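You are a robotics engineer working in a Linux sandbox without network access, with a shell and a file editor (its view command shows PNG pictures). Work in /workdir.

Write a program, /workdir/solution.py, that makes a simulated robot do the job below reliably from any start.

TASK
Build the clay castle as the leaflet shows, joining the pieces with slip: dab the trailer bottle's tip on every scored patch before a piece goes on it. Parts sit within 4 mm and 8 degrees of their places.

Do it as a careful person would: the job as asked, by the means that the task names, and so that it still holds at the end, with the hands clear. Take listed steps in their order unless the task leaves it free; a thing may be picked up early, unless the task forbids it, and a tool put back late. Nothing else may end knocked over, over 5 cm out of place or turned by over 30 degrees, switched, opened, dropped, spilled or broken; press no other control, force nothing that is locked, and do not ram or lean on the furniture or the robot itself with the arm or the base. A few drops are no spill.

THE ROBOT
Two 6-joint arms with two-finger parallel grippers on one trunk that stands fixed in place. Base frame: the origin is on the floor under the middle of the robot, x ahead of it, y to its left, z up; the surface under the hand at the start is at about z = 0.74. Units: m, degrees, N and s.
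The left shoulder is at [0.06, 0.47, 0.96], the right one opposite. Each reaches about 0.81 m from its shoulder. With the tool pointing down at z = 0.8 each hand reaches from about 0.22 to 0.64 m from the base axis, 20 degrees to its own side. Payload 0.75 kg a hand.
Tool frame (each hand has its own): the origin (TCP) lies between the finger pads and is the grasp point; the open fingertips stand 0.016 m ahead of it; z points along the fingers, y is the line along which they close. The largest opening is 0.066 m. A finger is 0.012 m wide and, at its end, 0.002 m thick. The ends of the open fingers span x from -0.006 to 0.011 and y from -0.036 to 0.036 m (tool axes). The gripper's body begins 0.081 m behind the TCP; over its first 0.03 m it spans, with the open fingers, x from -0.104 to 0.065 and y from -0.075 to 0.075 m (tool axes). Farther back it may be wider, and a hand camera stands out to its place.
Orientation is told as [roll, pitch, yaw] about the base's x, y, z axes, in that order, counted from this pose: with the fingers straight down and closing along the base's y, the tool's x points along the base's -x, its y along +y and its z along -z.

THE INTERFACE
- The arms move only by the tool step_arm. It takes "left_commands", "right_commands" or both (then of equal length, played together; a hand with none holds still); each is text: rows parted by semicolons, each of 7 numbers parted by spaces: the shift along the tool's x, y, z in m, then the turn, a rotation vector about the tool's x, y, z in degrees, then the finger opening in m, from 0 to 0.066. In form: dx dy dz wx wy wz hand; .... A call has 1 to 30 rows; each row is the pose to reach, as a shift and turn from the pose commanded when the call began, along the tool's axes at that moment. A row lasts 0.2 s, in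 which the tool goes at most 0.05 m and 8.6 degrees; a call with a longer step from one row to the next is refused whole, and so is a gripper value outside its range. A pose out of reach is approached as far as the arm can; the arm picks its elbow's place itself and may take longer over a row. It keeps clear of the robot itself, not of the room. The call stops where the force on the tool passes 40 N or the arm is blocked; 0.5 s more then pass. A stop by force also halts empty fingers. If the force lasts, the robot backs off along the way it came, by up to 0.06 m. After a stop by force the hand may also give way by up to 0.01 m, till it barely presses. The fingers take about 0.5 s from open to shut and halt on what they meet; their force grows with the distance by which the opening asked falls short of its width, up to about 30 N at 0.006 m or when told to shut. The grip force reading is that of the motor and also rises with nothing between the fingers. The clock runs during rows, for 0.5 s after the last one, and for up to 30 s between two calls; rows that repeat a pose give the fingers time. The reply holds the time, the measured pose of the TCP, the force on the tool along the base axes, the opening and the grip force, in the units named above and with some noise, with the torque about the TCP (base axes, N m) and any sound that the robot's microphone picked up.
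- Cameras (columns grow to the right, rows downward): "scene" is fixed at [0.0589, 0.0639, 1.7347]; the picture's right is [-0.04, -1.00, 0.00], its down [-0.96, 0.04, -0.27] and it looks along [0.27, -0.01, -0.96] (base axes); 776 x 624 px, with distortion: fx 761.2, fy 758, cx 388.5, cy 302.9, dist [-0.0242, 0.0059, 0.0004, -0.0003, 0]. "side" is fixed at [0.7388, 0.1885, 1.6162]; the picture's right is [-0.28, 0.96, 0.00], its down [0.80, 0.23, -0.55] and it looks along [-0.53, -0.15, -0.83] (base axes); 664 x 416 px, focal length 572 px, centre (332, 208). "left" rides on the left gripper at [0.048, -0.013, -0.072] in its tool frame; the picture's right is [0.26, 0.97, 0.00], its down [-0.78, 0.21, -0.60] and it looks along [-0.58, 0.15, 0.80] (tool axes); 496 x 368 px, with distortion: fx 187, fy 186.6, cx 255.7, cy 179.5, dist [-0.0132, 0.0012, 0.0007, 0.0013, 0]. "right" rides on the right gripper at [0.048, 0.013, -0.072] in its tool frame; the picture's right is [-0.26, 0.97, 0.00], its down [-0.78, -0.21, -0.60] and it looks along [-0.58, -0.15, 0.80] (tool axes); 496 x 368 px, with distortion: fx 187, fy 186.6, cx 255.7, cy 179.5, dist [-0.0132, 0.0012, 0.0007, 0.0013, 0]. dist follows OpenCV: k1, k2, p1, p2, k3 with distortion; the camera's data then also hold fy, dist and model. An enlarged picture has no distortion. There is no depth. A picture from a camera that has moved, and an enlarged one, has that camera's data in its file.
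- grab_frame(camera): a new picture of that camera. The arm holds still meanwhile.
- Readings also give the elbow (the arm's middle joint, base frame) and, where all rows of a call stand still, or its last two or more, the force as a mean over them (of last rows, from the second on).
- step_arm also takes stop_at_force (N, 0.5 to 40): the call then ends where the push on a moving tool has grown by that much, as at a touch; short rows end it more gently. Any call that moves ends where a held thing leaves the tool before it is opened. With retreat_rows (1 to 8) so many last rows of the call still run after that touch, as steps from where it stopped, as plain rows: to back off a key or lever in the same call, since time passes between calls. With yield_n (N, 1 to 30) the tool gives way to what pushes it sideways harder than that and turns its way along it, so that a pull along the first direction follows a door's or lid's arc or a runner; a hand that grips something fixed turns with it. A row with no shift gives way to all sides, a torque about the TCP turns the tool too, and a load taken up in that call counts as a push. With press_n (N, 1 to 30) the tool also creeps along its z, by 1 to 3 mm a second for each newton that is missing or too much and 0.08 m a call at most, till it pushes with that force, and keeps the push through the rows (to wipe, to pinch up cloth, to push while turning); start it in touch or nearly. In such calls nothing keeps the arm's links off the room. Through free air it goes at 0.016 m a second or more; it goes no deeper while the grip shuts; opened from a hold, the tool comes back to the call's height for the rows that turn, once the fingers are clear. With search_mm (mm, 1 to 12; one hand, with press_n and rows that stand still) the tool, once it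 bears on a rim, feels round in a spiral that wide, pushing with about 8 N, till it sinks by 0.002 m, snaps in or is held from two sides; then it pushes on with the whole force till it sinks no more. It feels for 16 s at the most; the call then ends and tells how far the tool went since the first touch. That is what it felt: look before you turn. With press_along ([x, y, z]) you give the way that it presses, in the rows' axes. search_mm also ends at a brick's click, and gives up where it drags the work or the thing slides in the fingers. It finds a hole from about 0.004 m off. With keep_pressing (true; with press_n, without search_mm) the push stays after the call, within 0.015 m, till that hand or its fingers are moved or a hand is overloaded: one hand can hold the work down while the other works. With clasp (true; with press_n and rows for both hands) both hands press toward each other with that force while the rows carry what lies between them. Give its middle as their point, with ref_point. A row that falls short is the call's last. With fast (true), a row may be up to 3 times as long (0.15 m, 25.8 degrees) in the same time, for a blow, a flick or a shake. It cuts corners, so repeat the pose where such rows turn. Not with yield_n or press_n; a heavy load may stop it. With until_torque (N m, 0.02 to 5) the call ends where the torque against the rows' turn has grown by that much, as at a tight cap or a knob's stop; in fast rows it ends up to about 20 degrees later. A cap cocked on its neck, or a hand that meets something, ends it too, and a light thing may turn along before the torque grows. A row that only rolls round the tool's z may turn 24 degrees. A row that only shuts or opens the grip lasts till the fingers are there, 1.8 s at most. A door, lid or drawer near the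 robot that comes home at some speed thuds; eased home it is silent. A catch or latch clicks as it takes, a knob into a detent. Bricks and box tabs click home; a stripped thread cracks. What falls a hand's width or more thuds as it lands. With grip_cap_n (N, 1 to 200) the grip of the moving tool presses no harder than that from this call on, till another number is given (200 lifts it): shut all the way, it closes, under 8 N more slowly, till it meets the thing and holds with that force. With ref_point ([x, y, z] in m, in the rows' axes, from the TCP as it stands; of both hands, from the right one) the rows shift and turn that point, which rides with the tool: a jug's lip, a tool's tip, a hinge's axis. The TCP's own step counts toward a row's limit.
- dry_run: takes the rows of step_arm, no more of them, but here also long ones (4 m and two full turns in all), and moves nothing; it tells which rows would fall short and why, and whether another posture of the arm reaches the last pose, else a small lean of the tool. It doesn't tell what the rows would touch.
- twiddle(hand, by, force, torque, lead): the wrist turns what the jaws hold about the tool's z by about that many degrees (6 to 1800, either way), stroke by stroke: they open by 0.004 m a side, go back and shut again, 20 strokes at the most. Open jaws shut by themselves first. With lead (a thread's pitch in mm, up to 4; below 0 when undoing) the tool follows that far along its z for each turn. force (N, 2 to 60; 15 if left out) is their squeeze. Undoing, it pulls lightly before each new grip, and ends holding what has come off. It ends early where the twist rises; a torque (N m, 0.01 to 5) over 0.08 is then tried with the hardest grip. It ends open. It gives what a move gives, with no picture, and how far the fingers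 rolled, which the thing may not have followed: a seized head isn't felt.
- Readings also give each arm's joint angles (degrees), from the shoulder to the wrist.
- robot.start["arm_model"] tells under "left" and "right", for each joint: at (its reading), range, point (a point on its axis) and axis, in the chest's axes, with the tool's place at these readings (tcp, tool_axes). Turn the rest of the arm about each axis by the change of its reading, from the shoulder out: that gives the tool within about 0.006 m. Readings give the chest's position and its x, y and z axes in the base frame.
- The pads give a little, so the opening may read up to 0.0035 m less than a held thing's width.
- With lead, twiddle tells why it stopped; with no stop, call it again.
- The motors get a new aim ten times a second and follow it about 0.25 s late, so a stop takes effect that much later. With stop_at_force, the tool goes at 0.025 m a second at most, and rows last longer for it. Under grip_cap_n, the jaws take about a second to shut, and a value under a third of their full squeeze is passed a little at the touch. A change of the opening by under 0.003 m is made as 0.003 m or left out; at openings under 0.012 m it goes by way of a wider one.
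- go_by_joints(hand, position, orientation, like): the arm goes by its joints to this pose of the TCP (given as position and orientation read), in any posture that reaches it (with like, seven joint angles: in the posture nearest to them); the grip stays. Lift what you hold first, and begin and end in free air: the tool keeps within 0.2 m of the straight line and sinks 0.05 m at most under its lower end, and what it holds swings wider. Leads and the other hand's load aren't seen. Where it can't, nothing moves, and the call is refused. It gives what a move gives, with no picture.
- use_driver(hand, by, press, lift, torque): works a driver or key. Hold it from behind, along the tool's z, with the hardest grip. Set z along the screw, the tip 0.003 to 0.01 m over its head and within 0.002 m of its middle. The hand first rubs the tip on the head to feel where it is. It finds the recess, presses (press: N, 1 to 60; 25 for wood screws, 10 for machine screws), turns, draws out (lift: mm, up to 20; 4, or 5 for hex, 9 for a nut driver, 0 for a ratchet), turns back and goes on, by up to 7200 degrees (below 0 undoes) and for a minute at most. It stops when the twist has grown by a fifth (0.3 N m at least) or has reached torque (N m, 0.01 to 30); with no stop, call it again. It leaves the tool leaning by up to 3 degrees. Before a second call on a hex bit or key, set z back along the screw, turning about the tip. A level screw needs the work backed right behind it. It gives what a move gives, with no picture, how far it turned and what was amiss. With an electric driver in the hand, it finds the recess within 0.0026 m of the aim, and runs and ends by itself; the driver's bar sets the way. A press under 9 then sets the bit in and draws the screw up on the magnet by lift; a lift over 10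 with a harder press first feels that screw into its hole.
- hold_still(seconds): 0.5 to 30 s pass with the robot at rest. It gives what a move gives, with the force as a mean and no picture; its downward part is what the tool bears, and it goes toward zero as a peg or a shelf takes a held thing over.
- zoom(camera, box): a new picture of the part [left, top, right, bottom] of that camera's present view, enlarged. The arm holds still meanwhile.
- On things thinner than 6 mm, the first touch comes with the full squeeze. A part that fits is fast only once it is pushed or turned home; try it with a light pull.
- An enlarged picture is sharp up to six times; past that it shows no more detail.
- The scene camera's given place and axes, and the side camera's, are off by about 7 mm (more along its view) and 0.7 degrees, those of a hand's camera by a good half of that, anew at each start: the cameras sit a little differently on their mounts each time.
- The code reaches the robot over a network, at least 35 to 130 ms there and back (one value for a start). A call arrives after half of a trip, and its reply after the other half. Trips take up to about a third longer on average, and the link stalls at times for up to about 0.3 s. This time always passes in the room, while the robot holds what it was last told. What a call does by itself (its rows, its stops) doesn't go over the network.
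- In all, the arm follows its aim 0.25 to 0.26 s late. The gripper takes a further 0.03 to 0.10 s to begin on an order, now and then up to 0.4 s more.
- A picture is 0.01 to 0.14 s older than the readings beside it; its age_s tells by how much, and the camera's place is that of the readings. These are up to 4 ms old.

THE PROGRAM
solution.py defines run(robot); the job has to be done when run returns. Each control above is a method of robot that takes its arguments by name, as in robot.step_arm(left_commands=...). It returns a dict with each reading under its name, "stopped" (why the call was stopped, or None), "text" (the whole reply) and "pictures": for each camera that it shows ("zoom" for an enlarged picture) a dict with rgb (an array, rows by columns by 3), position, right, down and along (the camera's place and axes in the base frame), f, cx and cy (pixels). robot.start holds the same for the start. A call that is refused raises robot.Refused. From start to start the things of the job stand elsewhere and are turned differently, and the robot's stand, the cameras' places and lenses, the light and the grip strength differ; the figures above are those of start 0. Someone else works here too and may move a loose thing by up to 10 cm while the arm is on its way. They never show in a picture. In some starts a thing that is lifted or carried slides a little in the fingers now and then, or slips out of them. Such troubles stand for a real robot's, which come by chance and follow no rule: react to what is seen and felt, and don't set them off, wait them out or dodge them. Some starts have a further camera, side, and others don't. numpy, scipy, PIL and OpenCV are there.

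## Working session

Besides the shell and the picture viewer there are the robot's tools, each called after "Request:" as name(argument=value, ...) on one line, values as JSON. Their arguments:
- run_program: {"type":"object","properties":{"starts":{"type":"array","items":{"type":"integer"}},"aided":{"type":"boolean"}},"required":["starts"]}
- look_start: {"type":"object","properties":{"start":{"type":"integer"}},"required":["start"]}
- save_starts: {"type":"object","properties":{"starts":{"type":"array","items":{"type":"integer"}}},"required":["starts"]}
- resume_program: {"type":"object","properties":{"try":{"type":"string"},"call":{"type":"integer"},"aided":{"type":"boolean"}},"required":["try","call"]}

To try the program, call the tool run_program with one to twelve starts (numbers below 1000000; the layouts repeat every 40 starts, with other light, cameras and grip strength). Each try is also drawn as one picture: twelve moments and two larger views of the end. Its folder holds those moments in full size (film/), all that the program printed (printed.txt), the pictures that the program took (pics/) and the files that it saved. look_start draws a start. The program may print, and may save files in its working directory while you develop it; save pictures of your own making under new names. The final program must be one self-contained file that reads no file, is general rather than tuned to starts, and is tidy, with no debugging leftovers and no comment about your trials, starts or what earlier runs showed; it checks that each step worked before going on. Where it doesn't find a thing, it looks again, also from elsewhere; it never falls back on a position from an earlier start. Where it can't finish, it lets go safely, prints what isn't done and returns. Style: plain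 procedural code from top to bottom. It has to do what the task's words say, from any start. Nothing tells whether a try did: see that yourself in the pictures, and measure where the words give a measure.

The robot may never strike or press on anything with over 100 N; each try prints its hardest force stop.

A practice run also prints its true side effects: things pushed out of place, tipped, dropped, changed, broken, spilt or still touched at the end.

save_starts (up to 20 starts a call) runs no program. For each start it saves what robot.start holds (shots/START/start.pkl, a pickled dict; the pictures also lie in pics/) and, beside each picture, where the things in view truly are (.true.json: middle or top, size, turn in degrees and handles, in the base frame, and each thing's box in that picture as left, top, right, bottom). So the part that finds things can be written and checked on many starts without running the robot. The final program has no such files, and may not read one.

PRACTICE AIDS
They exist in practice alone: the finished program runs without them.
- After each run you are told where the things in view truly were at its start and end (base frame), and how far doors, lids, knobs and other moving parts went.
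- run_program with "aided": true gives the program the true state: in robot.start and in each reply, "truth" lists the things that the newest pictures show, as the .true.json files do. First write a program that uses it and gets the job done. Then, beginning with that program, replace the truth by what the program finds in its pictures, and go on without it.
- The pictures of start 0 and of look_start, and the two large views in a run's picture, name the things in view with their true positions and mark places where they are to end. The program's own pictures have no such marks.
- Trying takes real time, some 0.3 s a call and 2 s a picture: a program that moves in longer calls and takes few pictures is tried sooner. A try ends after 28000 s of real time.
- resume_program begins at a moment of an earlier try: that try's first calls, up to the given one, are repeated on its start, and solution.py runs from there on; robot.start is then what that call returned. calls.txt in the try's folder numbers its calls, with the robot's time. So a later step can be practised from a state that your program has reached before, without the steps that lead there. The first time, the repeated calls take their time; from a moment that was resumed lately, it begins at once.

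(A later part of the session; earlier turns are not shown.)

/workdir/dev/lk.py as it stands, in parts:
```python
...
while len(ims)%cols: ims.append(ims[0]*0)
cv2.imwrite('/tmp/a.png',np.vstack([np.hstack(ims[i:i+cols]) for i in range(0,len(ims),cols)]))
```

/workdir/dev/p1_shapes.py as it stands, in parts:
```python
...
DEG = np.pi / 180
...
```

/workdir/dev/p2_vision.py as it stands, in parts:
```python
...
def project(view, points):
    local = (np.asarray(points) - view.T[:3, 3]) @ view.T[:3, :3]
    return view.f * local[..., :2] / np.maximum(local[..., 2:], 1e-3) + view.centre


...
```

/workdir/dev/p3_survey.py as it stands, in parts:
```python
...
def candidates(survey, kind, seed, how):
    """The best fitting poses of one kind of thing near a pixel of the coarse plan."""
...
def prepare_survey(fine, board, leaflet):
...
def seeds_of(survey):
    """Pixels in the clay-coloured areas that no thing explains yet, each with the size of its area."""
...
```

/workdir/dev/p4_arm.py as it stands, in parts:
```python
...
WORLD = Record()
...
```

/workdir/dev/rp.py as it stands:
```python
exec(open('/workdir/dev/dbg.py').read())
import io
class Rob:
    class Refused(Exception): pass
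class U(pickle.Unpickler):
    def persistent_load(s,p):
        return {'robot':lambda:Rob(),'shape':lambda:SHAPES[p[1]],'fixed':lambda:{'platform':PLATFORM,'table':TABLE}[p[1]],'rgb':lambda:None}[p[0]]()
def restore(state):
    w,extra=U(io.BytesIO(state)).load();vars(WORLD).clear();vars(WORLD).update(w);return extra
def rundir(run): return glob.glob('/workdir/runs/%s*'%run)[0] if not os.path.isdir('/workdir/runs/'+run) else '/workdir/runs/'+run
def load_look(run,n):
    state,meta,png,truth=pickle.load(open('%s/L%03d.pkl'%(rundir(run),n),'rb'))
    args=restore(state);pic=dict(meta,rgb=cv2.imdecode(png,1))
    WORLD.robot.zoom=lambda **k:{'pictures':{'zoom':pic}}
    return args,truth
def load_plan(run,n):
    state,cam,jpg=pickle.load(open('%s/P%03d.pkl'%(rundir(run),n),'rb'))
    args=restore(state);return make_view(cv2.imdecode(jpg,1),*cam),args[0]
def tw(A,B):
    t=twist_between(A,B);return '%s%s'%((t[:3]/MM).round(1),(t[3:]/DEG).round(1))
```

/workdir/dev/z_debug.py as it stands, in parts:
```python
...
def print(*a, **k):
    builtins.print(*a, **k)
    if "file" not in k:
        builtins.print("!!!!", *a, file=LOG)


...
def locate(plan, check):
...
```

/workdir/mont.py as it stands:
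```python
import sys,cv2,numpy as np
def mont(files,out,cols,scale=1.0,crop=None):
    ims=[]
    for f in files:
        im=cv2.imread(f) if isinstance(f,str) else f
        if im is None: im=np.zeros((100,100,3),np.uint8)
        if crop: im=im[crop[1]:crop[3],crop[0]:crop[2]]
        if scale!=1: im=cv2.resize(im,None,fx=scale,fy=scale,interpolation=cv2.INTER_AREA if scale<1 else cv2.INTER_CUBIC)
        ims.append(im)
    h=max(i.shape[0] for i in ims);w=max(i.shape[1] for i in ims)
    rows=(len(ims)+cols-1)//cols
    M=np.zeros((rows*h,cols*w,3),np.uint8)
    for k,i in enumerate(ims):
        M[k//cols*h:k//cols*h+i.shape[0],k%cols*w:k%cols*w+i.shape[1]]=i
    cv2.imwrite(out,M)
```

Request:
run_program(starts=[43,50,54,61,42,46], aided=true)

```text
start 43: the program ran to its end; ended at 850 s after 441 calls; force stops 0; side effects: none; picture: runs/030_start43/film.png
truly, at the start (base frame, m): castle floor middle [0.476, -0.177, 0.753], turned -90.0 degrees; gate wall middle [0.432, 0.013, 0.776], turned -90.0 degrees; window wall middle [0.504, -0.002, 0.776], turned -90.0 degrees; short wall middle [0.446, 0.134, 0.776], turned 51.0 degrees; round tower middle [0.32, -0.008, 0.783], turned -97.0 degrees; cone roof middle [0.311, -0.145, 0.769], turned -2.0 degrees; short wall middle [0.38, -0.18, 0.776], turned 119.0 degrees; round tower middle [0.342, 0.087, 0.783], turned 176.0 degrees; cone roof middle [0.33, -0.47, 0.769], turned 34.0 degrees; battlement roof middle [0.338, -0.293, 0.758], turned 90.0 degrees; square turret middle [0.53, -0.31, 0.762], turned -64.0 degrees; pyramid spire middle [0.433, -0.38, 0.765], turned 15.0 degrees; slip trailer bottle middle [0.451, -0.462, 0.829], turned -90.0 degrees; trailer stand middle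 [0.451, -0.462, 0.786], turned -90.0 degrees; clay pieces board middle [0.422, -0.177, 0.744], turned -90.0 degrees; wire scoring tool middle [0.573, 0.109, 0.746], turned -86.0 degrees
truly, at the end (base frame, m): castle floor middle [0.476, -0.177, 0.753], turned -90.0 degrees; gate wall middle [0.461, -0.176, 0.786], turned -90.0 degrees; window wall middle [0.505, -0.176, 0.786], turned -90.0 degrees; short wall middle [0.483, -0.213, 0.786], turned -180.0 degrees; round tower middle [0.483, -0.108, 0.793], turned 80.0 degrees; cone roof middle [0.483, -0.11, 0.849], turned -2.0 degrees; short wall middle [0.483, -0.141, 0.786], turned 179.0 degrees; round tower middle [0.483, -0.245, 0.794], turned -154.0 degrees; cone roof middle [0.483, -0.245, 0.849], turned 94.0 degrees; battlement roof middle [0.483, -0.177, 0.823], turned 90.0 degrees; square turret middle [0.483, -0.177, 0.838], turned -90.0 degrees; pyramid spire middle [0.483, -0.177, 0.869], turned 90.0 degrees; slip trailer bottle middle [0.452, -0.46, 0.829], turned -77.0 degrees; trailer stand middle [0.45, -0.461, 0.786], turned -90.0 degrees; black engobe brush middle [0.568, 0.55, 0.746], turned -88.0 degrees
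127 s: the right hand lost its hold

start 50: the program ran to its end; ended at 795 s after 453 calls; force stops 0; side effects: none; picture: runs/030_start50/film.png
truly, at the start (base frame, m): castle floor middle [0.523, -0.095, 0.753], turned -90.0 degrees; gate wall middle [0.478, 0.095, 0.776], turned -90.0 degrees; window wall middle [0.55, 0.08, 0.776], turned -90.0 degrees; short wall middle [0.522, 0.198, 0.776], turned 144.0 degrees; round tower middle [0.355, -0.044, 0.783], turned -95.0 degrees; cone roof middle [0.41, -0.183, 0.769], turned -13.0 degrees; short wall middle [0.45, 0.214, 0.776], turned -6.0 degrees; round tower middle [0.366, 0.062, 0.783], turned 162.0 degrees; cone roof middle [0.405, -0.404, 0.769], turned -70.0 degrees; battlement roof middle [0.509, -0.26, 0.758], turned 79.0 degrees; square turret middle [0.393, 0.152, 0.762], turned -45.0 degrees; pyramid spire middle [0.362, -0.116, 0.765], turned -58.0 degrees; clay pieces board middle [0.47, -0.095, 0.744], turned -90.0 degrees; slip trailer bottle middle [0.5, -0.38, 0.829], turned -90.0 degrees; trailer stand middle [0.5, -0.38, 0.786], turned -90.0 degrees; castle leaflet middle [0.722, -0.14, 0.873], turned -90.0 degrees
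truly, at the end (base frame, m): castle floor middle [0.523, -0.095, 0.753], turned -90.0 degrees; gate wall middle [0.508, -0.095, 0.786], turned -90.0 degrees; window wall middle [0.553, -0.095, 0.786], turned -90.0 degrees; short wall middle [0.529, -0.058, 0.786], turned -1.0 degrees; round tower middle [0.53, -0.027, 0.793], turned -168.0 degrees; cone roof middle [0.41, -0.183, 0.769], turned -13.0 degrees; short wall middle [0.531, -0.132, 0.786], turned 180.0 degrees; round tower middle [0.531, -0.164, 0.793], turned -166.0 degrees; cone roof middle [0.405, -0.404, 0.769], turned -70.0 degrees; battlement roof middle [0.528, -0.096, 0.823], turned -89.0 degrees; square turret middle [0.53, -0.096, 0.838], turned -90.0 degrees; pyramid spire middle [0.53, -0.096, 0.869], turned -179.0 degrees; slip trailer bottle middle [0.497, -0.38, 0.829], turned -90.0 degrees; trailer stand middle [0.497, -0.381, 0.786], turned -90.0 degrees; black engobe brush middle [0.618, 0.6, 0.746], turned -88.0 degrees
758 s: the floor is not where the right hand expected it
782 s: the floor is not found
786 s: the floor is not found
786 s: the floor is not found
786 s: the floor is not found

start 54: the program ran to its end; ended at 629 s after 340 calls; force stops 0; side effects: none; picture: runs/030_start54/film.png
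truly, at the start (base frame, m): castle floor middle [0.468, -0.02, 0.753], turned -90.0 degrees; gate wall middle [0.423, 0.17, 0.776], turned -90.0 degrees; window wall middle [0.495, 0.155, 0.776], turned -90.0 degrees; short wall middle [0.393, -0.122, 0.776], turned 3.0 degrees; round tower middle [0.489, 0.302, 0.783], turned 28.0 degrees; cone roof middle [0.31, -0.315, 0.769], turned 122.0 degrees; short wall middle [0.342, 0.271, 0.776], turned 18.0 degrees; round tower middle [0.328, -0.061, 0.783], turned -89.0 degrees; cone roof middle [0.325, -0.216, 0.769], turned -10.0 degrees; battlement roof middle [0.496, -0.192, 0.758], turned -149.0 degrees; square turret middle [0.331, 0.008, 0.762], turned -73.0 degrees; pyramid spire middle [0.308, 0.15, 0.765], turned 177.0 degrees; slip trailer bottle middle [0.445, -0.305, 0.829], turned -90.0 degrees; clay pieces board middle [0.415, -0.02, 0.744], turned -90.0 degrees; trailer stand middle [0.445, -0.305, 0.786], turned -90.0 degrees; wire scoring tool middle [0.573, 0.259, 0.746], turned -86.0 degrees
truly, at the end (base frame, m): castle floor middle [0.467, -0.019, 0.753], turned -90.0 degrees; gate wall middle [0.451, -0.02, 0.786], turned -90.0 degrees; window wall middle [0.497, -0.019, 0.786], turned -90.0 degrees; short wall middle [0.474, 0.018, 0.786], turned -1.0 degrees; round tower middle [0.489, 0.302, 0.783], turned 28.0 degrees; cone roof middle [0.31, -0.315, 0.769], turned 122.0 degrees; short wall middle [0.475, -0.056, 0.786], turned 179.0 degrees; round tower middle [0.328, -0.061, 0.783], turned -89.0 degrees; cone roof middle [0.325, -0.216, 0.769], turned -10.0 degrees; battlement roof middle [0.476, -0.019, 0.823], turned 89.0 degrees; square turret middle [0.475, -0.021, 0.838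], turned 179.0 degrees; pyramid spire middle [0.308, 0.15, 0.765], turned 177.0 degrees; slip brush middle [0.568, 0.47, 0.746], turned -93.0 degrees; wooden spoon middle [0.612, 0.4, 0.747], turned -89.0 degrees; wire scoring tool middle [0.573, 0.259, 0.746], turned -86.0 degrees; large clay slab middle [0.728, 0.305, 0.756], turned -85.0 degrees
68 s: the turret is not where the left hand expected it
361 s: the right hand lost its hold
542 s: the floor is not where the left hand expected it
586 s: the turret is not where the left hand expected it
629 s: no grasp takes the turret to its place

start 61: the program ran to its end; ended at 567 s after 284 calls; force stops 0; side effects: none; picture: runs/030_start61/film.png
truly, at the start (base frame, m): castle floor middle [0.468, -0.02, 0.753], turned -90.0 degrees; gate wall middle [0.423, 0.17, 0.776], turned -90.0 degrees; window wall middle [0.495, 0.155, 0.776], turned -90.0 degrees; short wall middle [0.302, 0.281, 0.776], turned 27.0 degrees; round tower middle [0.315, 0.163, 0.783], turned 26.0 degrees; cone roof middle [0.375, -0.311, 0.769], turned 91.0 degrees; short wall middle [0.353, 0.299, 0.776], turned 14.0 degrees; round tower middle [0.357, 0.254, 0.783], turned -94.0 degrees; cone roof middle [0.312, -0.261, 0.769], turned 97.0 degrees; battlement roof middle [0.513, -0.188, 0.758], turned -65.0 degrees; square turret middle [0.401, -0.157, 0.762], turned -63.0 degrees; pyramid spire middle [0.359, 0.013, 0.765], turned 170.0 degrees; clay pieces board middle [0.415, -0.02, 0.744], turned -90.0 degrees; slip trailer bottle middle [0.445, -0.305, 0.829], turned -90.0 degrees; trailer stand middle [0.445, -0.305, 0.786], turned -90.0 degrees; wire scoring tool middle [0.573, 0.259, 0.746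], turned -86.0 degrees
truly, at the end (base frame, m): castle floor middle [0.468, -0.02, 0.753], turned -90.0 degrees; gate wall middle [0.452, -0.021, 0.786], turned -90.0 degrees; window wall middle [0.497, -0.019, 0.786], turned -90.0 degrees; short wall middle [0.474, -0.056, 0.787], turned 0.0 degrees; round tower middle [0.315, 0.163, 0.783], turned 26.0 degrees; cone roof middle [0.375, -0.311, 0.769], turned 91.0 degrees; short wall middle [0.474, 0.018, 0.786], turned -180.0 degrees; round tower middle [0.357, 0.254, 0.783], turned -94.0 degrees; cone roof middle [0.312, -0.261, 0.769], turned 97.0 degrees; battlement roof middle [0.475, -0.02, 0.823], turned 89.0 degrees; square turret middle [0.476, -0.02, 0.838], turned -90.0 degrees; pyramid spire middle [0.359, 0.013, 0.765], turned 170.0 degrees; slip trailer bottle middle [0.443, -0.306, 0.829], turned -90.0 degrees; black engobe brush middle [0.568, 0.7, 0.746], turned -88.0 degrees; trailer stand middle [0.443, -0.306, 0.786], turned -90.0 degrees; slip brush middle [0.568, 0.47, 0.746], turned -93.0 degrees
truly, parts that move: right table drawer slides from 0 (shut) to 320 (open) mm: 0 at the start, 0 to 0 on the way, 0 at the end
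540 s: the turret is not where the right hand expected it
547 s: the floor is not found
547 s: the floor is not found
547 s: the floor is not found
547 s: the floor is not found

start 42: the program ran to its end; ended at 613 s after 328 calls; force stops 0; side effects: none; picture: runs/030_start42/film.png
truly, at the start (base frame, m): castle floor middle [0.418, -0.12, 0.753], turned -90.0 degrees; gate wall middle [0.373, 0.07, 0.776], turned -90.0 degrees; window wall middle [0.445, 0.055, 0.776], turned -90.0 degrees; short wall middle [0.449, 0.14, 0.776], turned 119.0 degrees; round tower middle [0.249, 0.022, 0.783], turned 42.0 degrees; cone roof middle [0.276, -0.233, 0.769], turned 150.0 degrees; short wall middle [0.348, -0.241, 0.776], turned -105.0 degrees; round tower middle [0.274, 0.164, 0.783], turned -46.0 degrees; cone roof middle [0.257, -0.16, 0.769], turned 55.0 degrees; battlement roof middle [0.425, -0.298, 0.758], turned -90.0 degrees; square turret middle [0.496, 0.121, 0.758], turned -90.0 degrees; pyramid spire middle [0.331, -0.094, 0.765], turned 42.0 degrees; slip trailer bottle middle [0.395, -0.405, 0.829], turned -90.0 degrees; trailer stand middle [0.395, -0.405, 0.786], turned -90.0 degrees; clay pieces board middle [0.365, -0.12, 0.744], turned -90.0 degrees; wire scoring tool middle [0.523, 0.159, 0.746], turned -86.0 degrees
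truly, at the end (base frame, m): castle floor middle [0.418, -0.121, 0.753], turned -90.0 degrees; gate wall middle [0.402, -0.121, 0.786], turned -90.0 degrees; window wall middle [0.448, -0.12, 0.786], turned -91.0 degrees; short wall middle [0.424, -0.083, 0.786], turned -180.0 degrees; round tower middle [0.249, 0.022, 0.783], turned 42.0 degrees; cone roof middle [0.276, -0.233, 0.769], turned 150.0 degrees; short wall middle [0.426, -0.157, 0.786], turned 1.0 degrees; round tower middle [0.274, 0.164, 0.783], turned -46.0 degrees; cone roof middle [0.257, -0.16, 0.769], turned 55.0 degrees; battlement roof middle [0.425, -0.12, 0.823], turned -90.0 degrees; square turret middle [0.424, 0.079, 0.762], turned 163.0 degrees; pyramid spire middle [0.331, -0.094, 0.765], turned 42.0 degrees; slip trailer bottle middle [0.394, -0.407, 0.829], turned -90.0 degrees; trailer stand middle [0.394, -0.405, 0.786], turned -90.0 degrees; black engobe brush middle [0.518, 0.6, 0.746], turned -88.0 degrees; slip brush middle [0.518, 0.37, 0.746], turned -93.0 degrees
290 s: the fingers did not close on the window wall
567 s: the floor is not where the left hand expected it
598 s: the floor is not found
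604 s: the floor is not found
604 s: the floor is not found

start 46: the program ran to its end; ended at 828 s after 449 calls; force stops 0; side effects: none; picture: runs/030_start46/film.png
truly, at the start (base frame, m): castle floor middle [0.418, -0.02, 0.753], turned -90.0 degrees; gate wall middle [0.373, 0.17, 0.776], turned -90.0 degrees; window wall middle [0.445, 0.155, 0.776], turned -90.0 degrees; short wall middle [0.269, 0.212, 0.776], turned 25.0 degrees; round tower middle [0.422, 0.288, 0.783], turned 136.0 degrees; cone roof middle [0.301, -0.129, 0.769], turned -141.0 degrees; short wall middle [0.292, -0.051, 0.776], turned -66.0 degrees; round tower middle [0.29, 0.272, 0.783], turned 171.0 degrees; cone roof middle [0.29, -0.266, 0.769], turned -104.0 degrees; battlement roof middle [0.404, -0.174, 0.758], turned 96.0 degrees; square turret middle [0.495, 0.115, 0.759], turned -163.0 degrees; pyramid spire middle [0.291, 0.054, 0.765], turned -115.0 degrees; slip trailer bottle middle [0.395, -0.305, 0.829], turned -90.0 degrees; clay pieces board middle [0.365, -0.02, 0.744], turned -90.0 degrees; trailer stand middle [0.395, -0.305, 0.786], turned -90.0 degrees; castle leaflet middle [0.622, -0.04, 0.873], turned -90.0 degrees
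truly, at the end (base frame, m): castle floor middle [0.418, -0.021, 0.753], turned -90.0 degrees; gate wall middle [0.402, -0.02, 0.786], turned 90.0 degrees; window wall middle [0.448, -0.02, 0.787], turned -90.0 degrees; short wall middle [0.424, -0.057, 0.786], turned -180.0 degrees; round tower middle [0.423, -0.089, 0.793], turned 167.0 degrees; cone roof middle [0.301, -0.129, 0.769], turned -141.0 degrees; short wall middle [0.423, 0.017, 0.786], turned 1.0 degrees; round tower middle [0.424, 0.046, 0.794], turned 21.0 degrees; cone roof middle [0.29, -0.266, 0.769], turned -104.0 degrees; battlement roof middle [0.424, -0.019, 0.824], turned 90.0 degrees; square turret middle [0.424, -0.021, 0.838], turned -180.0 degrees; pyramid spire middle [0.424, -0.022, 0.869], turned -90.0 degrees; slip trailer bottle middle [0.393, -0.307, 0.829], turned -93.0 degrees; black engobe brush middle [0.518, 0.7, 0.746], turned -88.0 degrees; slip brush middle [0.518, 0.47, 0.746], turned -93.0 degrees; trailer stand middle [0.393, -0.307, 0.786], turned -91.0 degrees
621 s: the spire is not where the left hand expected it
789 s: the floor is not where the right hand expected it
814 s: the floor is not found
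820 s: the floor is not found
820 s: the floor is not found
```

```bash
cd /workdir && for r in 43 50 54 61 42 46; do echo "== $r"; grep -B2 '!!!!' runs/030_start$r/log.txt | grep -v "^--" | grep -v "recover\|settle" | cut -c1-210 | awk '!/floor is not found/'; done
```

```text
== 43
[  125 c55 p23]     fingers 0.0 -> 37.1
!!!! 127 s: the right hand lost its hold
== 50
[  758 c402 p126] L115 r q0.90/0.31 0.4s tool[ 0.1 -0.1 0.1][0. 0. 0.] floor(10,0.83)[0. 0. 0.][0. 0. 0.] held(171)[-0.3 0.1 1. ][-0.2 0.1 0.2] true-mine [ 4.2  5.9 -0.2]
!!!! 758 s: the floor is not where the right hand expected it
[  778 c419 p138]   touch_down -> -0.5 0.0s
[  780 c420 p138]     fingers 62.4 -> 62.8
[  786 c433 p148] P119 2.6s lost ['floor'] tipped [('bottle', 0)] unknown []
[  786 c443 p158] P120 3.2s lost ['floor'] tipped [('bottle', 0)] unknown []
[  786 c453 p168] P121 2.6s lost ['floor'] tipped [('bottle', 0)] unknown []
== 54
[   58 c28 p15] ROUND ['window wall', 'short wall', 'short wall', 'gate wall']
[   68 c31 p16] L8 l q0.04 0.4s tool[ 0.2 -0.  0.1][ 0. -0. 0.] turret(132,0.06)[0. 0. 0.][0. 0. 0.]
!!!! 68 s: the turret is not where the left hand expected it
[  358 c195 p70]     fingers 0.0 -> 57.2
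[  359 c196 p70] put_down roof on board
!!!! 361 s: the right hand lost its hold
[  542 c292 p102] L82 l q0.80/-0.02 0.5s tool[ 0.1 -0.1 0.1][-0. -0. -0.] floor(0,0.00)[0. 0. 0.][0. 0. 0.] held(171)[-0.3 0.  0.7][-0.2 0.1 -0.2] true-mine [0.7 0.  0.8]
!!!! 542 s: the floor is not where the left hand expected it
[  586 c318 p113]     fingers 53.4 -> 52.9
[  586 c319 p114] L88 l q-0.02 0.5s tool[ 0. -0. -0.][ 0. 0. -0.] turret(146,0.55)[0. 0. 0.][0. 0. 0.] floor(0,0.00)[0. 0. 0.][0. 0. 0.] true-mine [ 1.6 -0.6  1.7]
!!!! 586 s: the turret is not where the left hand expected it
[  629 c340 p127] L95 l q0.62 0.3s tool[-0.1 0.5 -0. ][0. 0. 0.] turret(137,0.64)[ 0.1 -2.6 -0.7][5.3 0.1 3. ]
[  629 c340 p127] clear_away 
!!!! 629 s: no grasp takes the turret to its place
== 61
[  540 c265 p81]     fingers 42.4 -> 42.9
[  540 c266 p82] L77 r q0.22 0.6s tool[ 0. -0. 0.][0. 0. 0.] turret(159,0.53)[0. 0. 0.][0. 0. 0.] floor(6,1.00)[0. 0. 0.][0. 0. 0.] true-mine [ 1.2 -0.8  1.7]
!!!! 540 s: the turret is not where the right hand expected it
[  547 c272 p86] P78 6.6s lost ['floor'] tipped [('bottle', 0)] unknown ['turret']
[  547 c276 p90] P79 4.3s lost ['floor'] tipped [('bottle', 0)] unknown ['turret']
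[  547 c280 p94] P80 4.7s lost ['floor'] tipped [('bottle', 0)] unknown ['turret']
[  547 c284 p98] P81 4.7s lost ['floor'] tipped [('bottle', 0)] unknown ['turret']
== 42
[  288 c144 p56]     fingers 0.0 -> 0.0
[  290 c145 p56]     fingers 23.6 -> 24.0
!!!! 290 s: the fingers did not close on the window wall
[  567 c293 p102] L86 l q0.80/-0.02 0.5s tool[-0. -0.3 0.2][-0. 0. 0.] floor(0,0.00)[0. 0. 0.][0. 0. 0.] held(223)[ 0.5 0.6 -1.6][ 0.7 1.5 -0.3] true-mine [2.9 1.8 1.1]
!!!! 567 s: the floor is not where the left hand expected it
[  595 c308 p112]   touch_down -> -0.1 0.0s
[  596 c309 p112]     fingers 53.4 -> 53.1
[  604 c320 p120] P90 6.1s lost ['floor'] tipped [('bottle', 0), ('tower', 3), ('cone', 1)] unknown []
[  604 c328 p128] P91 5.4s lost ['floor'] tipped [('bottle', 0), ('tower', 3), ('cone', 1)] unknown []
== 46
[  621 c319 p100] L90 l q0.02 0.3s tool[0.1 0.1 0.1][-0.1 0.1 -0.1] spire(155,0.04)[0. 0. 0.][0. 0. 0.]
!!!! 621 s: the spire is not where the left hand expected it
[  789 c413 p133] L115 r q0.86/0.22 0.4s tool[0. 0. 0.1][0. 0.1 0.1] floor(11,0.55)[0. 0. 0.][0. 0. 0.] held(204)[-0.2 -0.2 1.3][ 0. -0.1 -0. ] true-mine [2.  3.4 0.2]
!!!! 789 s: the floor is not where the right hand expected it
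[  812 c427 p143]   touch_down -> -0.6 0.0s
[  813 c428 p143]     fingers 62.4 -> 62.7
[  820 c440 p152] P118 5.4s lost ['floor'] tipped [('bottle', 0)] unknown []
[  820 c449 p161] P119 4.5s lost ['floor'] tipped [('bottle', 0)] unknown []
```

```bash
cd /workdir && cat > dev/ov.py <<'EOF'
import sys,cv2,numpy as np,glob
sys.path.insert(0,'/workdir')
from mont import mont
# ov.py cols scale run:n run:n ...
ims=[]
for a in sys.argv[3:]:
    run,n=a.split(':');r,s=run.split('_');f=glob.glob('/workdir/runs/%03d_start%s/[LP]%03d.jpg'%(int(r),s,int(n)))[0]
    im=(255*(cv2.imread(f)/255.)**.7).astype(np.uint8);cv2.putText(im,a,(5,20),0,.6,(0,255,255),2);ims.append(im)
mont(ims,'/tmp/a.png',int(sys.argv[1]),float(sys.argv[2]))
EOF
python3 dev/ov.py 3 1.0 30_50:115 30_46:115 30_54:8 30_54:82 30_54:88 30_61:77 30_42:86 30_46:90 30_54:95; grep -B22 "did not close on the window" runs/030_start42/log.txt | cut -c1-200 | tail -14;  grep -B8 -A8 "lost its hold" runs/030_start43/log.txt | cut -c1-200;  grep -B4 -A12 "lost its hold" runs/030_start54/log.txt | cut -c1-200
```

```text
[  268 c133 p53]     settle miss [2.6 0.7 0.6][-0.5 -0.2 0.3] F [1.1, 0.2, 1.7]
[  268 c134 p54] L45 r q0.91/0.93 0.2s tool[-0. -0.5 0. ][-0. -0.2 0. ] stand(81,0.95)[-0.1 0.3 -0. ][ 0. -0. -0.] held(254)[ 0.8 0.3 -0.4][-0.4 0.6 -0.3] true-mine [-5.7  0.  -0. ]
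[  270 c135 p54]     settle miss [-0. -0.7 -1.3][ 0.1 -0.1 -0.2] F [0.8, 1.2, 1.5]
[  270 c136 p55] L46 r q0.89/0.91 0.2s tool[-0.  0.3 -0. ][ 0. -0. 0.] stand(80,0.93)[-0.1 0.1 -0. ][-0. -0. 0.] held(254)[ 0. -0. -0.][0. 0. 0.] true-mine [-5.7  0.1  0.1]
[  274 c137 p55]     settle touch miss [ 0.5 -0.  2.9][ 0.2 0.1 -0.2] F [0.6, -1.7, 8.4]
[  274 c137 p55]   touch_down -> 0.4 0.0s
[  276 c138 p55]     fingers 62.4 -> 62.6
[  277 c139 p55] pick window wall left tilt 38 at [566.5 330.6 777.6] cost 3.9
[  284 c141 p55]     settle miss [ 1.5 -1. -1.7][0.2 0.6 0.4] F [2.1, 0.0, 1.6]
[  284 c142 p56] L47 l q0.60 0.2s tool[-0.2 -0.1 -0.2][-0. 0. -0.] window wall(211,0.62)[-0.1 0.8 1.6][-2.4 3.4 -2. ]
[  288 c143 p56]     settle miss [-0.4 -1.  1.4][-0.  0.1 0.2] F [2.6, 1.6, 1.5]
[  288 c144 p56]     fingers 0.0 -> 0.0
[  290 c145 p56]     fingers 23.6 -> 24.0
!!!! 290 s: the fingers did not close on the window wall
[  107 c47 p21]   touch_down -> -0.1 0.0s
[  108 c48 p21]     fingers 33.6 -> 33.1
[  109 c50 p22] L14 l q0.59 0.3s tool[-0.1 -0.2 -0.2][ 0. -0.1 -0. ] short wall(169,0.61)[-0.  0.3 0. ][-0.1 0.1 0.2]
[  109 c50 p22] pick bottle right tilt 20 at [ 447.2 -462.5  760. ] cost 0.1
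[  121 c52 p22]     settle miss [ 1.2 0.4 -2.3][-0. -0.1 0.1] F [0.3, -0.1, 3.5]
[  121 c53 p23] L15 r q0.95 0.1s tool[ 0.1 -0.5 0.2][-0.2 0.1 0. ] bottle(185,0.97)[-0.3 0.7 0.3][0.2 0.2 0. ]
[  124 c54 p23]     settle miss [ 0.7 -0.3 -0.5][-0.1 0.1 -0.4] F [0.8, -1.0, 2.0]
[  125 c55 p23]     fingers 0.0 -> 37.1
!!!! 127 s: the right hand lost its hold
[  127 c56 p23] recover 
[  133 c65 p30] P16 0.3s lost [] tipped [('bottle', 0), ('turret', 1), ('cone', 0)] unknown []
[  133 c65 p30] ROUND ['window wall', 'short wall', 'short wall', 'gate wall']
[  133 c65 p30] pick bottle right tilt 20 at [ 447.2 -462.5  760. ] cost 0.1
[  140 c66 p30]     settle miss [ 1.2 -0.7 8.1][ 0. -1.6 0. ] F [1.0, 0.3, 2.3]
[  140 c67 p31] L17 r q0.94 0.1s tool[-0.2 0.2 -0.1][ 0. 0. -0.] bottle(178,0.96)[2. 0.5 0.3][0.2 0.2 0. ]
[  142 c68 p31]     settle miss [ 0.7 -0.9 8.1][-0.2 -1.7 0. ] F [-0.2, -1.0, 1.6]
[  142 c69 p32] L18 r q0.96 0.1s tool[ 0. -0. 0.][-0. -0. -0.] bottle(176,0.98)[-0.  0.1 -0.2][ 0. -0. -0.]
[  354 c193 p70] L56 r q0.81 0.1s tool[ 0.3 -0.1 -0.5][0. 0.1 0. ] roof(445,0.83)[0. 0.3 0. ][-0. -0.  0.1]
[  356 c194 p70]     settle miss [-1.2 0.5 0.3][ 0. -0.2 -0.2] F [1.2, 0.6, 2.4]
[  358 c195 p70]     fingers 0.0 -> 57.2
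[  359 c196 p70] put_down roof on board
!!!! 361 s: the right hand lost its hold
[  361 c197 p70] recover 
[  366 c206 p77] P57 1.4s lost [] tipped [('bottle', 0), ('spire', 1), ('tower', 1)] unknown []
[  366 c206 p77] ROUND ['roof']
[  366 c206 p77] pick bottle right tilt 20 at [ 439.2 -300.   760. ] cost 0.1
[  375 c207 p77]     settle miss [1.7 0.4 5. ][ 1.1 -1.2 -0.2] F [0.4, 0.0, 3.2]
[  375 c208 p78] L58 r q0.95 0.2s tool[0. 0.3 0.1][-0. -0. -0.] bottle(173,0.97)[-0.4 0.3 -0.1][0.2 0.3 0. ]
[  377 c209 p78]     settle miss [ 1.4 -0.3 0.5][-0.1 0.1 -0.3] F [0.4, 0.1, 1.9]
[  377 c210 p79] L59 r q0.95 0.2s tool[0.1 0. 0.1][-0. 0. -0.] bottle(174,0.97)[-0.2 0.1 -0. ][-0.  0.1 0. ]
[  380 c211 p79]     settle miss [-0.2 0.6 0.8][-0.3 -0.1 -0.2] F [0.7, -0.3, 2.2]
[  381 c212 p79]     fingers 0.0 -> 36.5
[  382 c213 p79] dab_patch window wall [-29.2   0.   55. ] grip 20 in view True
[  387 c214 p79]     settle miss [ 0.3 -3.2 -2.5][-0.8 -0.  0.1] F [0.1, 0.1, 1.1]
```

View /tmp/a.png

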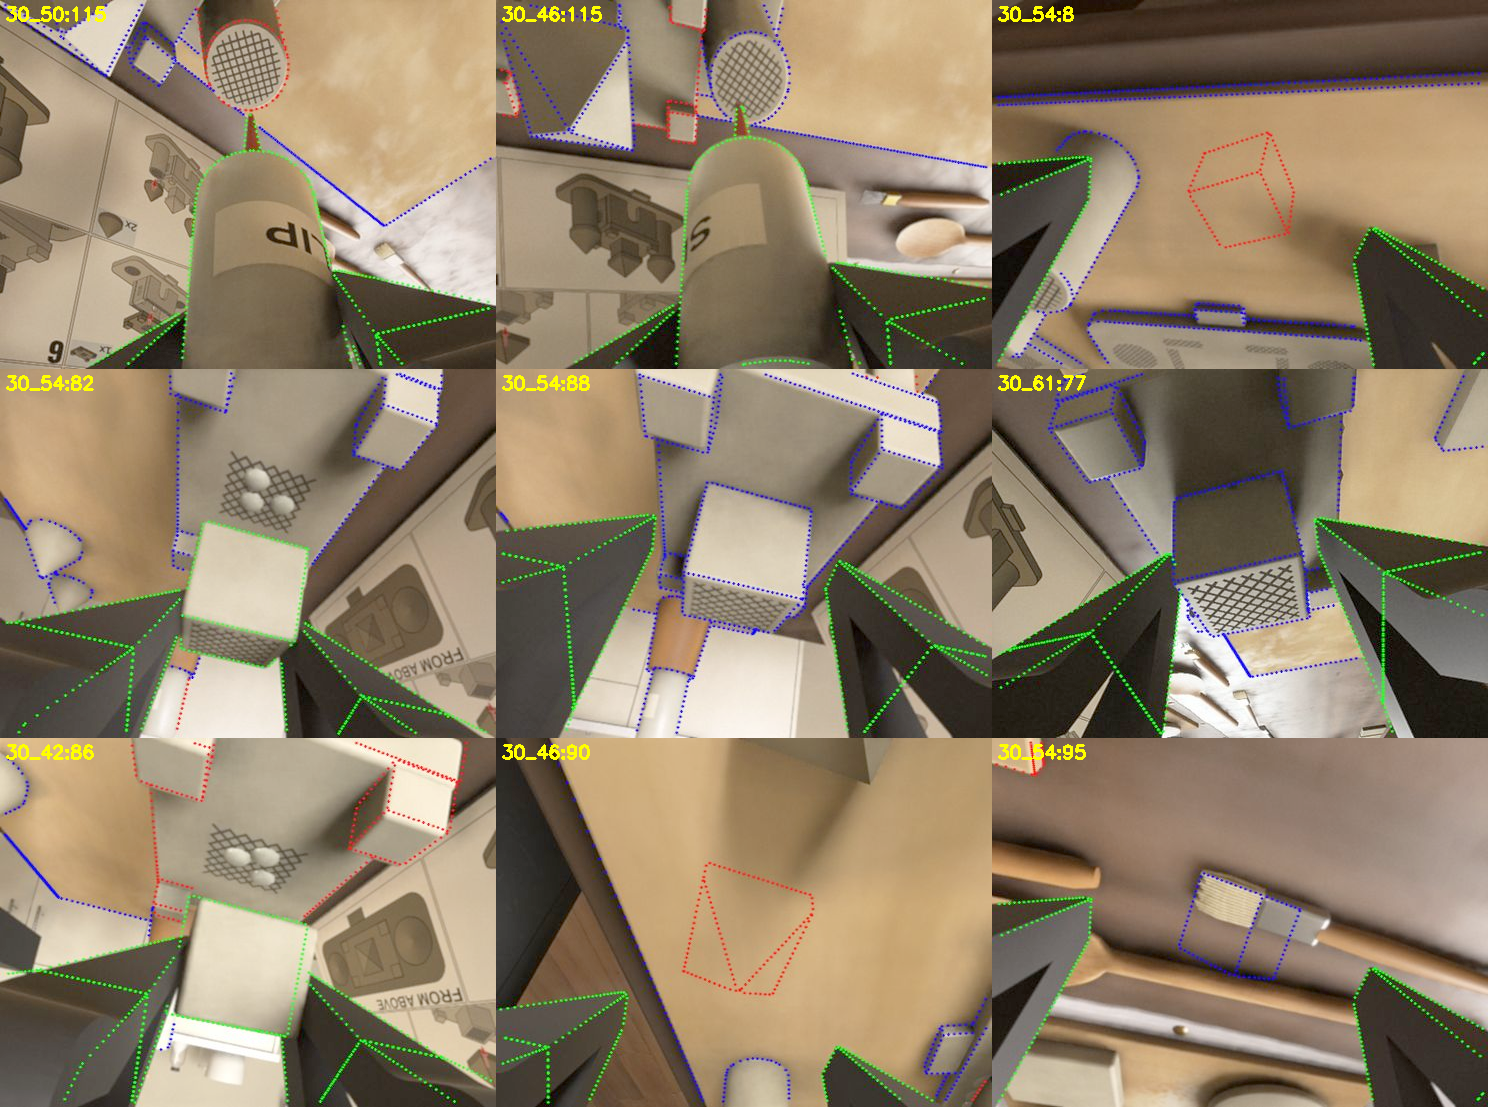

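```bash
cd /workdir && grep -E "P[0-9]+ |L[0-9]+ .*window|pick|ROUND" runs/030_start42/log.txt | head -24 | cut -c1-200; python3 - <<'EOF'
import cv2,sys
sys.path.insert(0,'/workdir')
from mont import mont
a=cv2.imread('/workdir/runs/030_start42/P001.jpg');a=cv2.resize(a,None,fx=.9,fy=.9,interpolation=cv2.INTER_AREA)[120:760]
b=cv2.hconcat([cv2.imread('/workdir/runs/030_start42/L%03d.jpg'%n) for n in (8,9,47)])
mont([a,b[:,:a.shape[1]]],'/tmp/a.png',1)
EOF
```

```text
[   10 c12 p8] P1 76.8s lost [] tipped [('bottle', 0), ('window wall', 50), ('turret', 20), ('tower', 1), ('cone', 0)] unknown ['window wall', 'window wall', 'turret']
[   70 c29 p16] ROUND ['window wall', 'short wall', 'short wall', 'gate wall']
[   75 c32 p17] L8 l q0.75 0.3s tool[ 7.4 -1.  1.2][-0. -0.1 -0. ] window wall(126,0.77)[-20.3 38.2 31.4][ 59.2 116.1 -107.2]
[   80 c34 p18] L9 l q0.45 0.4s tool[-7.  3.3 -0.8][ 0.2 0. -0.3] window wall(212,0.48)[ 19.7 33. -16.7][-37.1  6.9 -22.1]
[   83 c36 p19] L10 l q0.63 0.3s tool[ 2.1 -0.  0.7][-0. -0.1 0.1] window wall(144,0.66)[-5.9 -2.2 4. ][11.6 9.4 -0.8]
[   86 c38 p20] L11 l q0.55 0.3s tool[-1. -1.2 0.9][-0. 0. 0.] window wall(173,0.58)[ 5.8 5.4 -8.6][-2.9 13.  0.2]
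[   90 c40 p21] L12 l q0.83 0.3s tool[ 2.1 0.7 -0.7][-0. 0. 0.] window wall(138,0.86)[ -5.7 -25.6  2.6][-31.4 -22.9 -5.3]
[   95 c42 p22] L13 l q0.57 0.2s tool[-1.3 1.1 0.8][0.1 0. 0.1] window wall(171,0.62)[ 17.7 -18.4 -20.6][-13.8  5.8 -4.8]
[  135 c60 p30] L21 l q0.69 0.2s tool[3.9 0.5 1.2][-0. -0.3 0. ] window wall(121,0.71)[-23.8 -46.3 26.1][-69.1 100.5 119.8]
[  140 c62 p31] L22 l q0.49 0.4s tool[-2.4 1.9 -0.2][ 0.1 0.1 -0.2] window wall(217,0.52)[15.4 25.3 -5.5][27.5 11.1 19.6]
[  142 c64 p32] L23 l q0.58 0.3s tool[ 0.3 -0.7 0.3][-0.1 -0.1 0. ] window wall(146,0.61)[-7.9 3.6 -3.2][ 6.6 12.2 -1.9]
[  142 c64 p32] pick short wall left tilt 0 at [421.8 133.5 748. ] cost 3.3
[  168 c79 p37] pick bottle right tilt 20 at [ 377.5 -412.7  760. ] cost 0.1
[  277 c139 p55] pick window wall left tilt 38 at [566.5 330.6 777.6] cost 3.9
[  284 c142 p56] L47 l q0.60 0.2s tool[-0.2 -0.1 -0.2][-0. 0. -0.] window wall(211,0.62)[-0.1 0.8 1.6][-2.4 3.4 -2. ]
[  294 c155 p64] P48 1.7s lost [] tipped [('bottle', 0), ('turret', 24), ('tower', 3), ('cone', 1)] unknown []
[  294 c155 p64] ROUND ['window wall', 'short wall', 'short wall', 'gate wall']
[  294 c155 p64] pick window wall right tilt 30 at [419.3  48.5 748. ] cost 1.5
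[  305 c157 p65] L49 r q0.82 0.1s tool[ 0. -0.7 0.7][ 0. -0.1 -0.1] window wall(278,0.84)[-0.2 0.  0. ][-0.  0.  0.4]
[  322 c168 p68] L52 r q0.69 0.2s tool[ 0.4 -0.3 0. ][ 0.1 0.1 -0. ] window wall(303,0.71)[-0.4 0.1 0. ][-0.1 -0. -0. ] floor(127,0.85)[-0.5 0. -0. ][0. 0. 0.] true-mine [ 0.3 -0.   0.2]
[  324 c169 p68] pick short wall right tilt 0 at [290.4 -19.4 748. ] cost 0.2
[  351 c183 p72] pick short wall right tilt 0 at [ 327.4 -249.2  748. ] cost 0.2
[  383 c201 p77] pick gate wall right tilt 20 at [347.   62.3 748. ] cost 0.7
[  411 c216 p81] ROUND ['roof']
```

View /tmp/a.png

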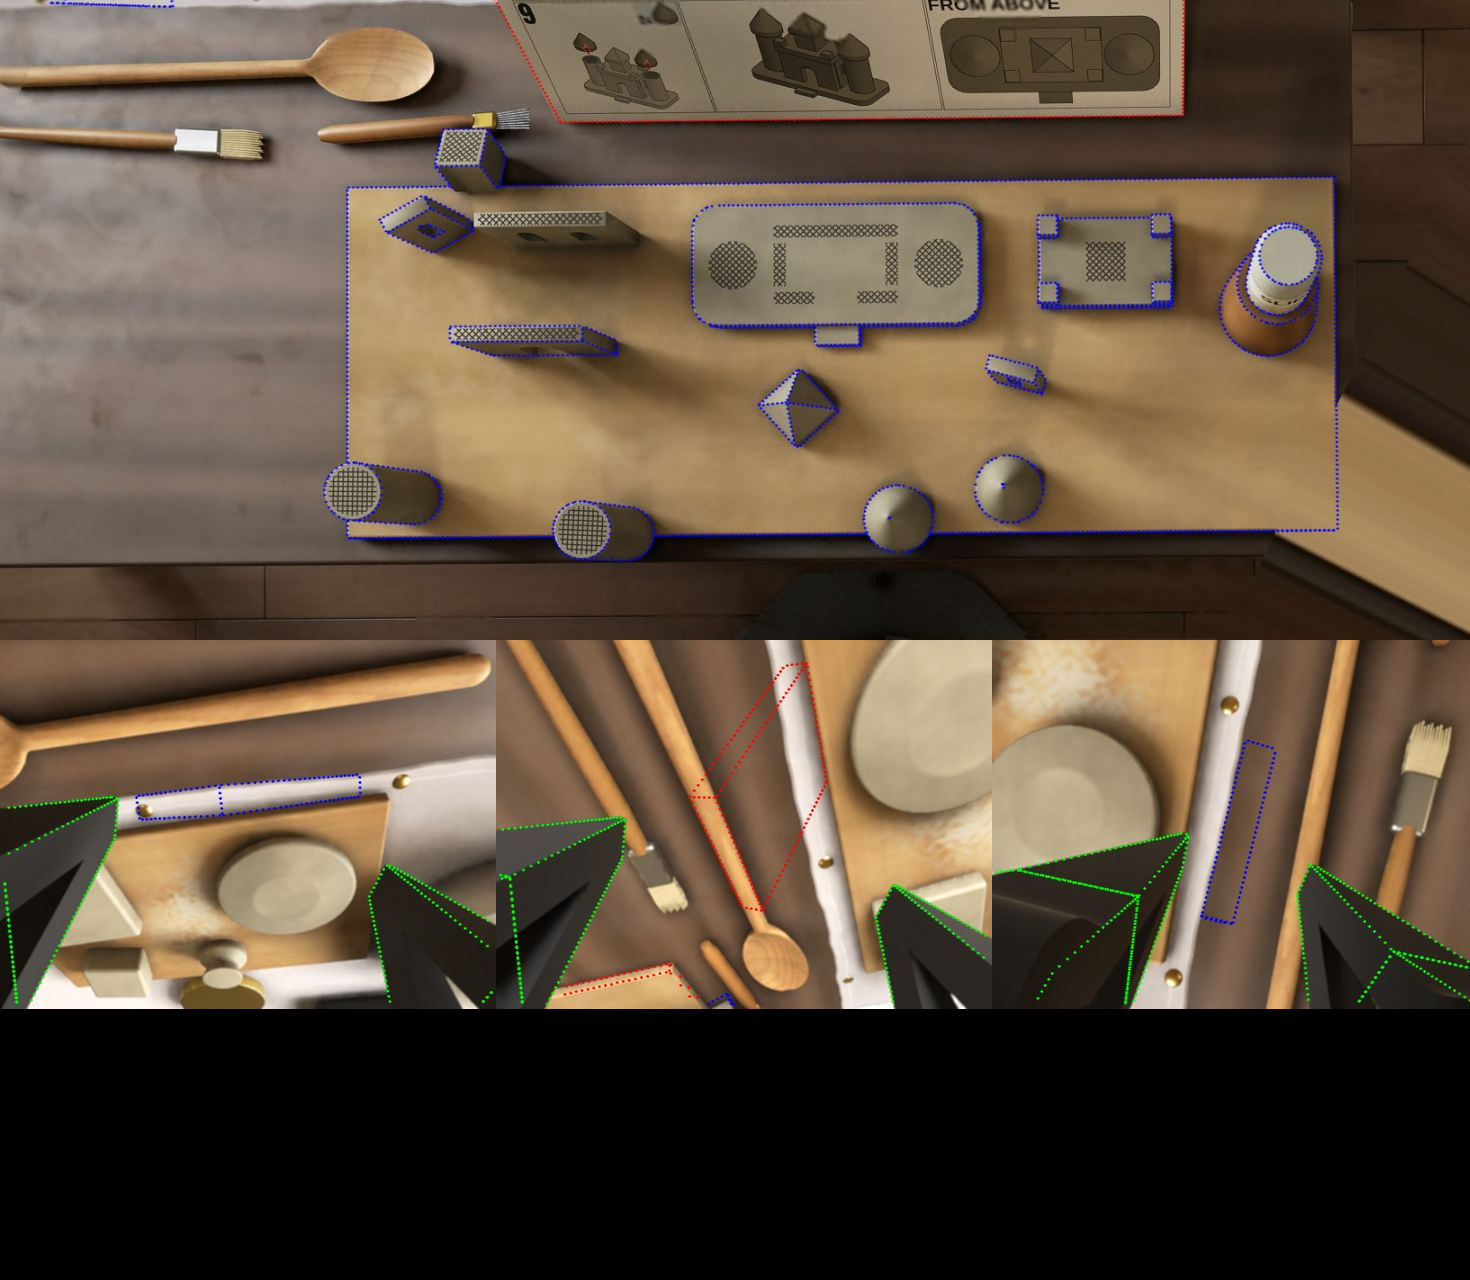

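```bash
cd /workdir && cat > /tmp/c.py <<'EOF'
exec(open('/workdir/dev/rp.py').read())
plan,check=load_plan('030_start42',1)
sv=prepare_survey(plan,WORLD.board,WORLD.leaflet)
im=(sv.clay*255).astype(np.uint8);im=cv2.cvtColor(im,cv2.COLOR_GRAY2BGR)
seeds=seeds_of(sv)
for s,a in seeds: cv2.circle(im,tuple(int(n) for n in s),3,(0,0,255),-1)
mont([im,sv.coarse.rgb[...,::-1].copy()],'/tmp/a.png',1,1.3)
tgt=project(sv.coarse,[.419,.0485,.776])
for s,a in seeds:
    if np.linalg.norm(s-tgt)<60:
        t0=time.time();c=candidates(sv,'window wall',s,'upright');print(s,a,[(round(t.score,2),round(t.match,2),t.seen,(t.T[:3,3]*1000).round(),round(np.arctan2(t.T[1,0],t.T[0,0])/DEG)) for t in c],time.time()-t0)
_acc=accept
def accept(s,t): print('acc',t.kind,round(getattr(t,'score',0),2),(t.T[:3,3]*1000).round(),round(time.time()-t0));_acc(s,t)
t0=time.time();locate(plan,True)
EOF
OMP_NUM_THREADS=1 python3 /tmp/c.py
```

```text
[315.63  150.277] 0.0008567999999999999 [(np.float64(0.93), np.float64(0.6), np.int64(186), array([429.,  49., 748.]), 91), (np.float64(0.62), np.float64(0.32), np.int64(186), array([434.,  58., 748.]), 93), (np.float64(0.66), np.float64(0.36), np.int64(186), array([434.,  59., 748.]), 93)] 0.1199491024017334
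[300.487 188.879] 0.00111744 [(np.float64(1.23), np.float64(0.82), np.int64(185), array([419.,  49., 748.]), 91), (np.float64(1.23), np.float64(0.82), np.int64(185), array([419.,  49., 748.]), 91), (np.float64(0.83), np.float64(0.45), np.int64(183), array([426.,  70., 748.]), 80)] 0.07796192169189453
acc bottle in stand 1.61 [ 377. -413.  748.] 22
acc floor 1.47 [ 402. -127.  748.] 22
acc roof 1.55 [ 405. -305.  748.] 22
acc spire 1.48 [ 308. -103.  748.] 22
acc cone 1.42 [ 255. -243.  748.] 22
acc window wall 1.34 [347.  62. 748.] 22
acc window wall 1.33 [419.  49. 748.] 22
acc short wall 1.39 [ 327. -249.  748.] 22
acc tower 1.3 [246. 155. 748.] 22
acc short wall 1.16 [422. 134. 748.] 22
acc cone 1.31 [ 235. -170.  748.] 49
acc tower 1.26 [224.  12. 748.] 49
acc turret 1.22 [465. 116. 743.] 49
```

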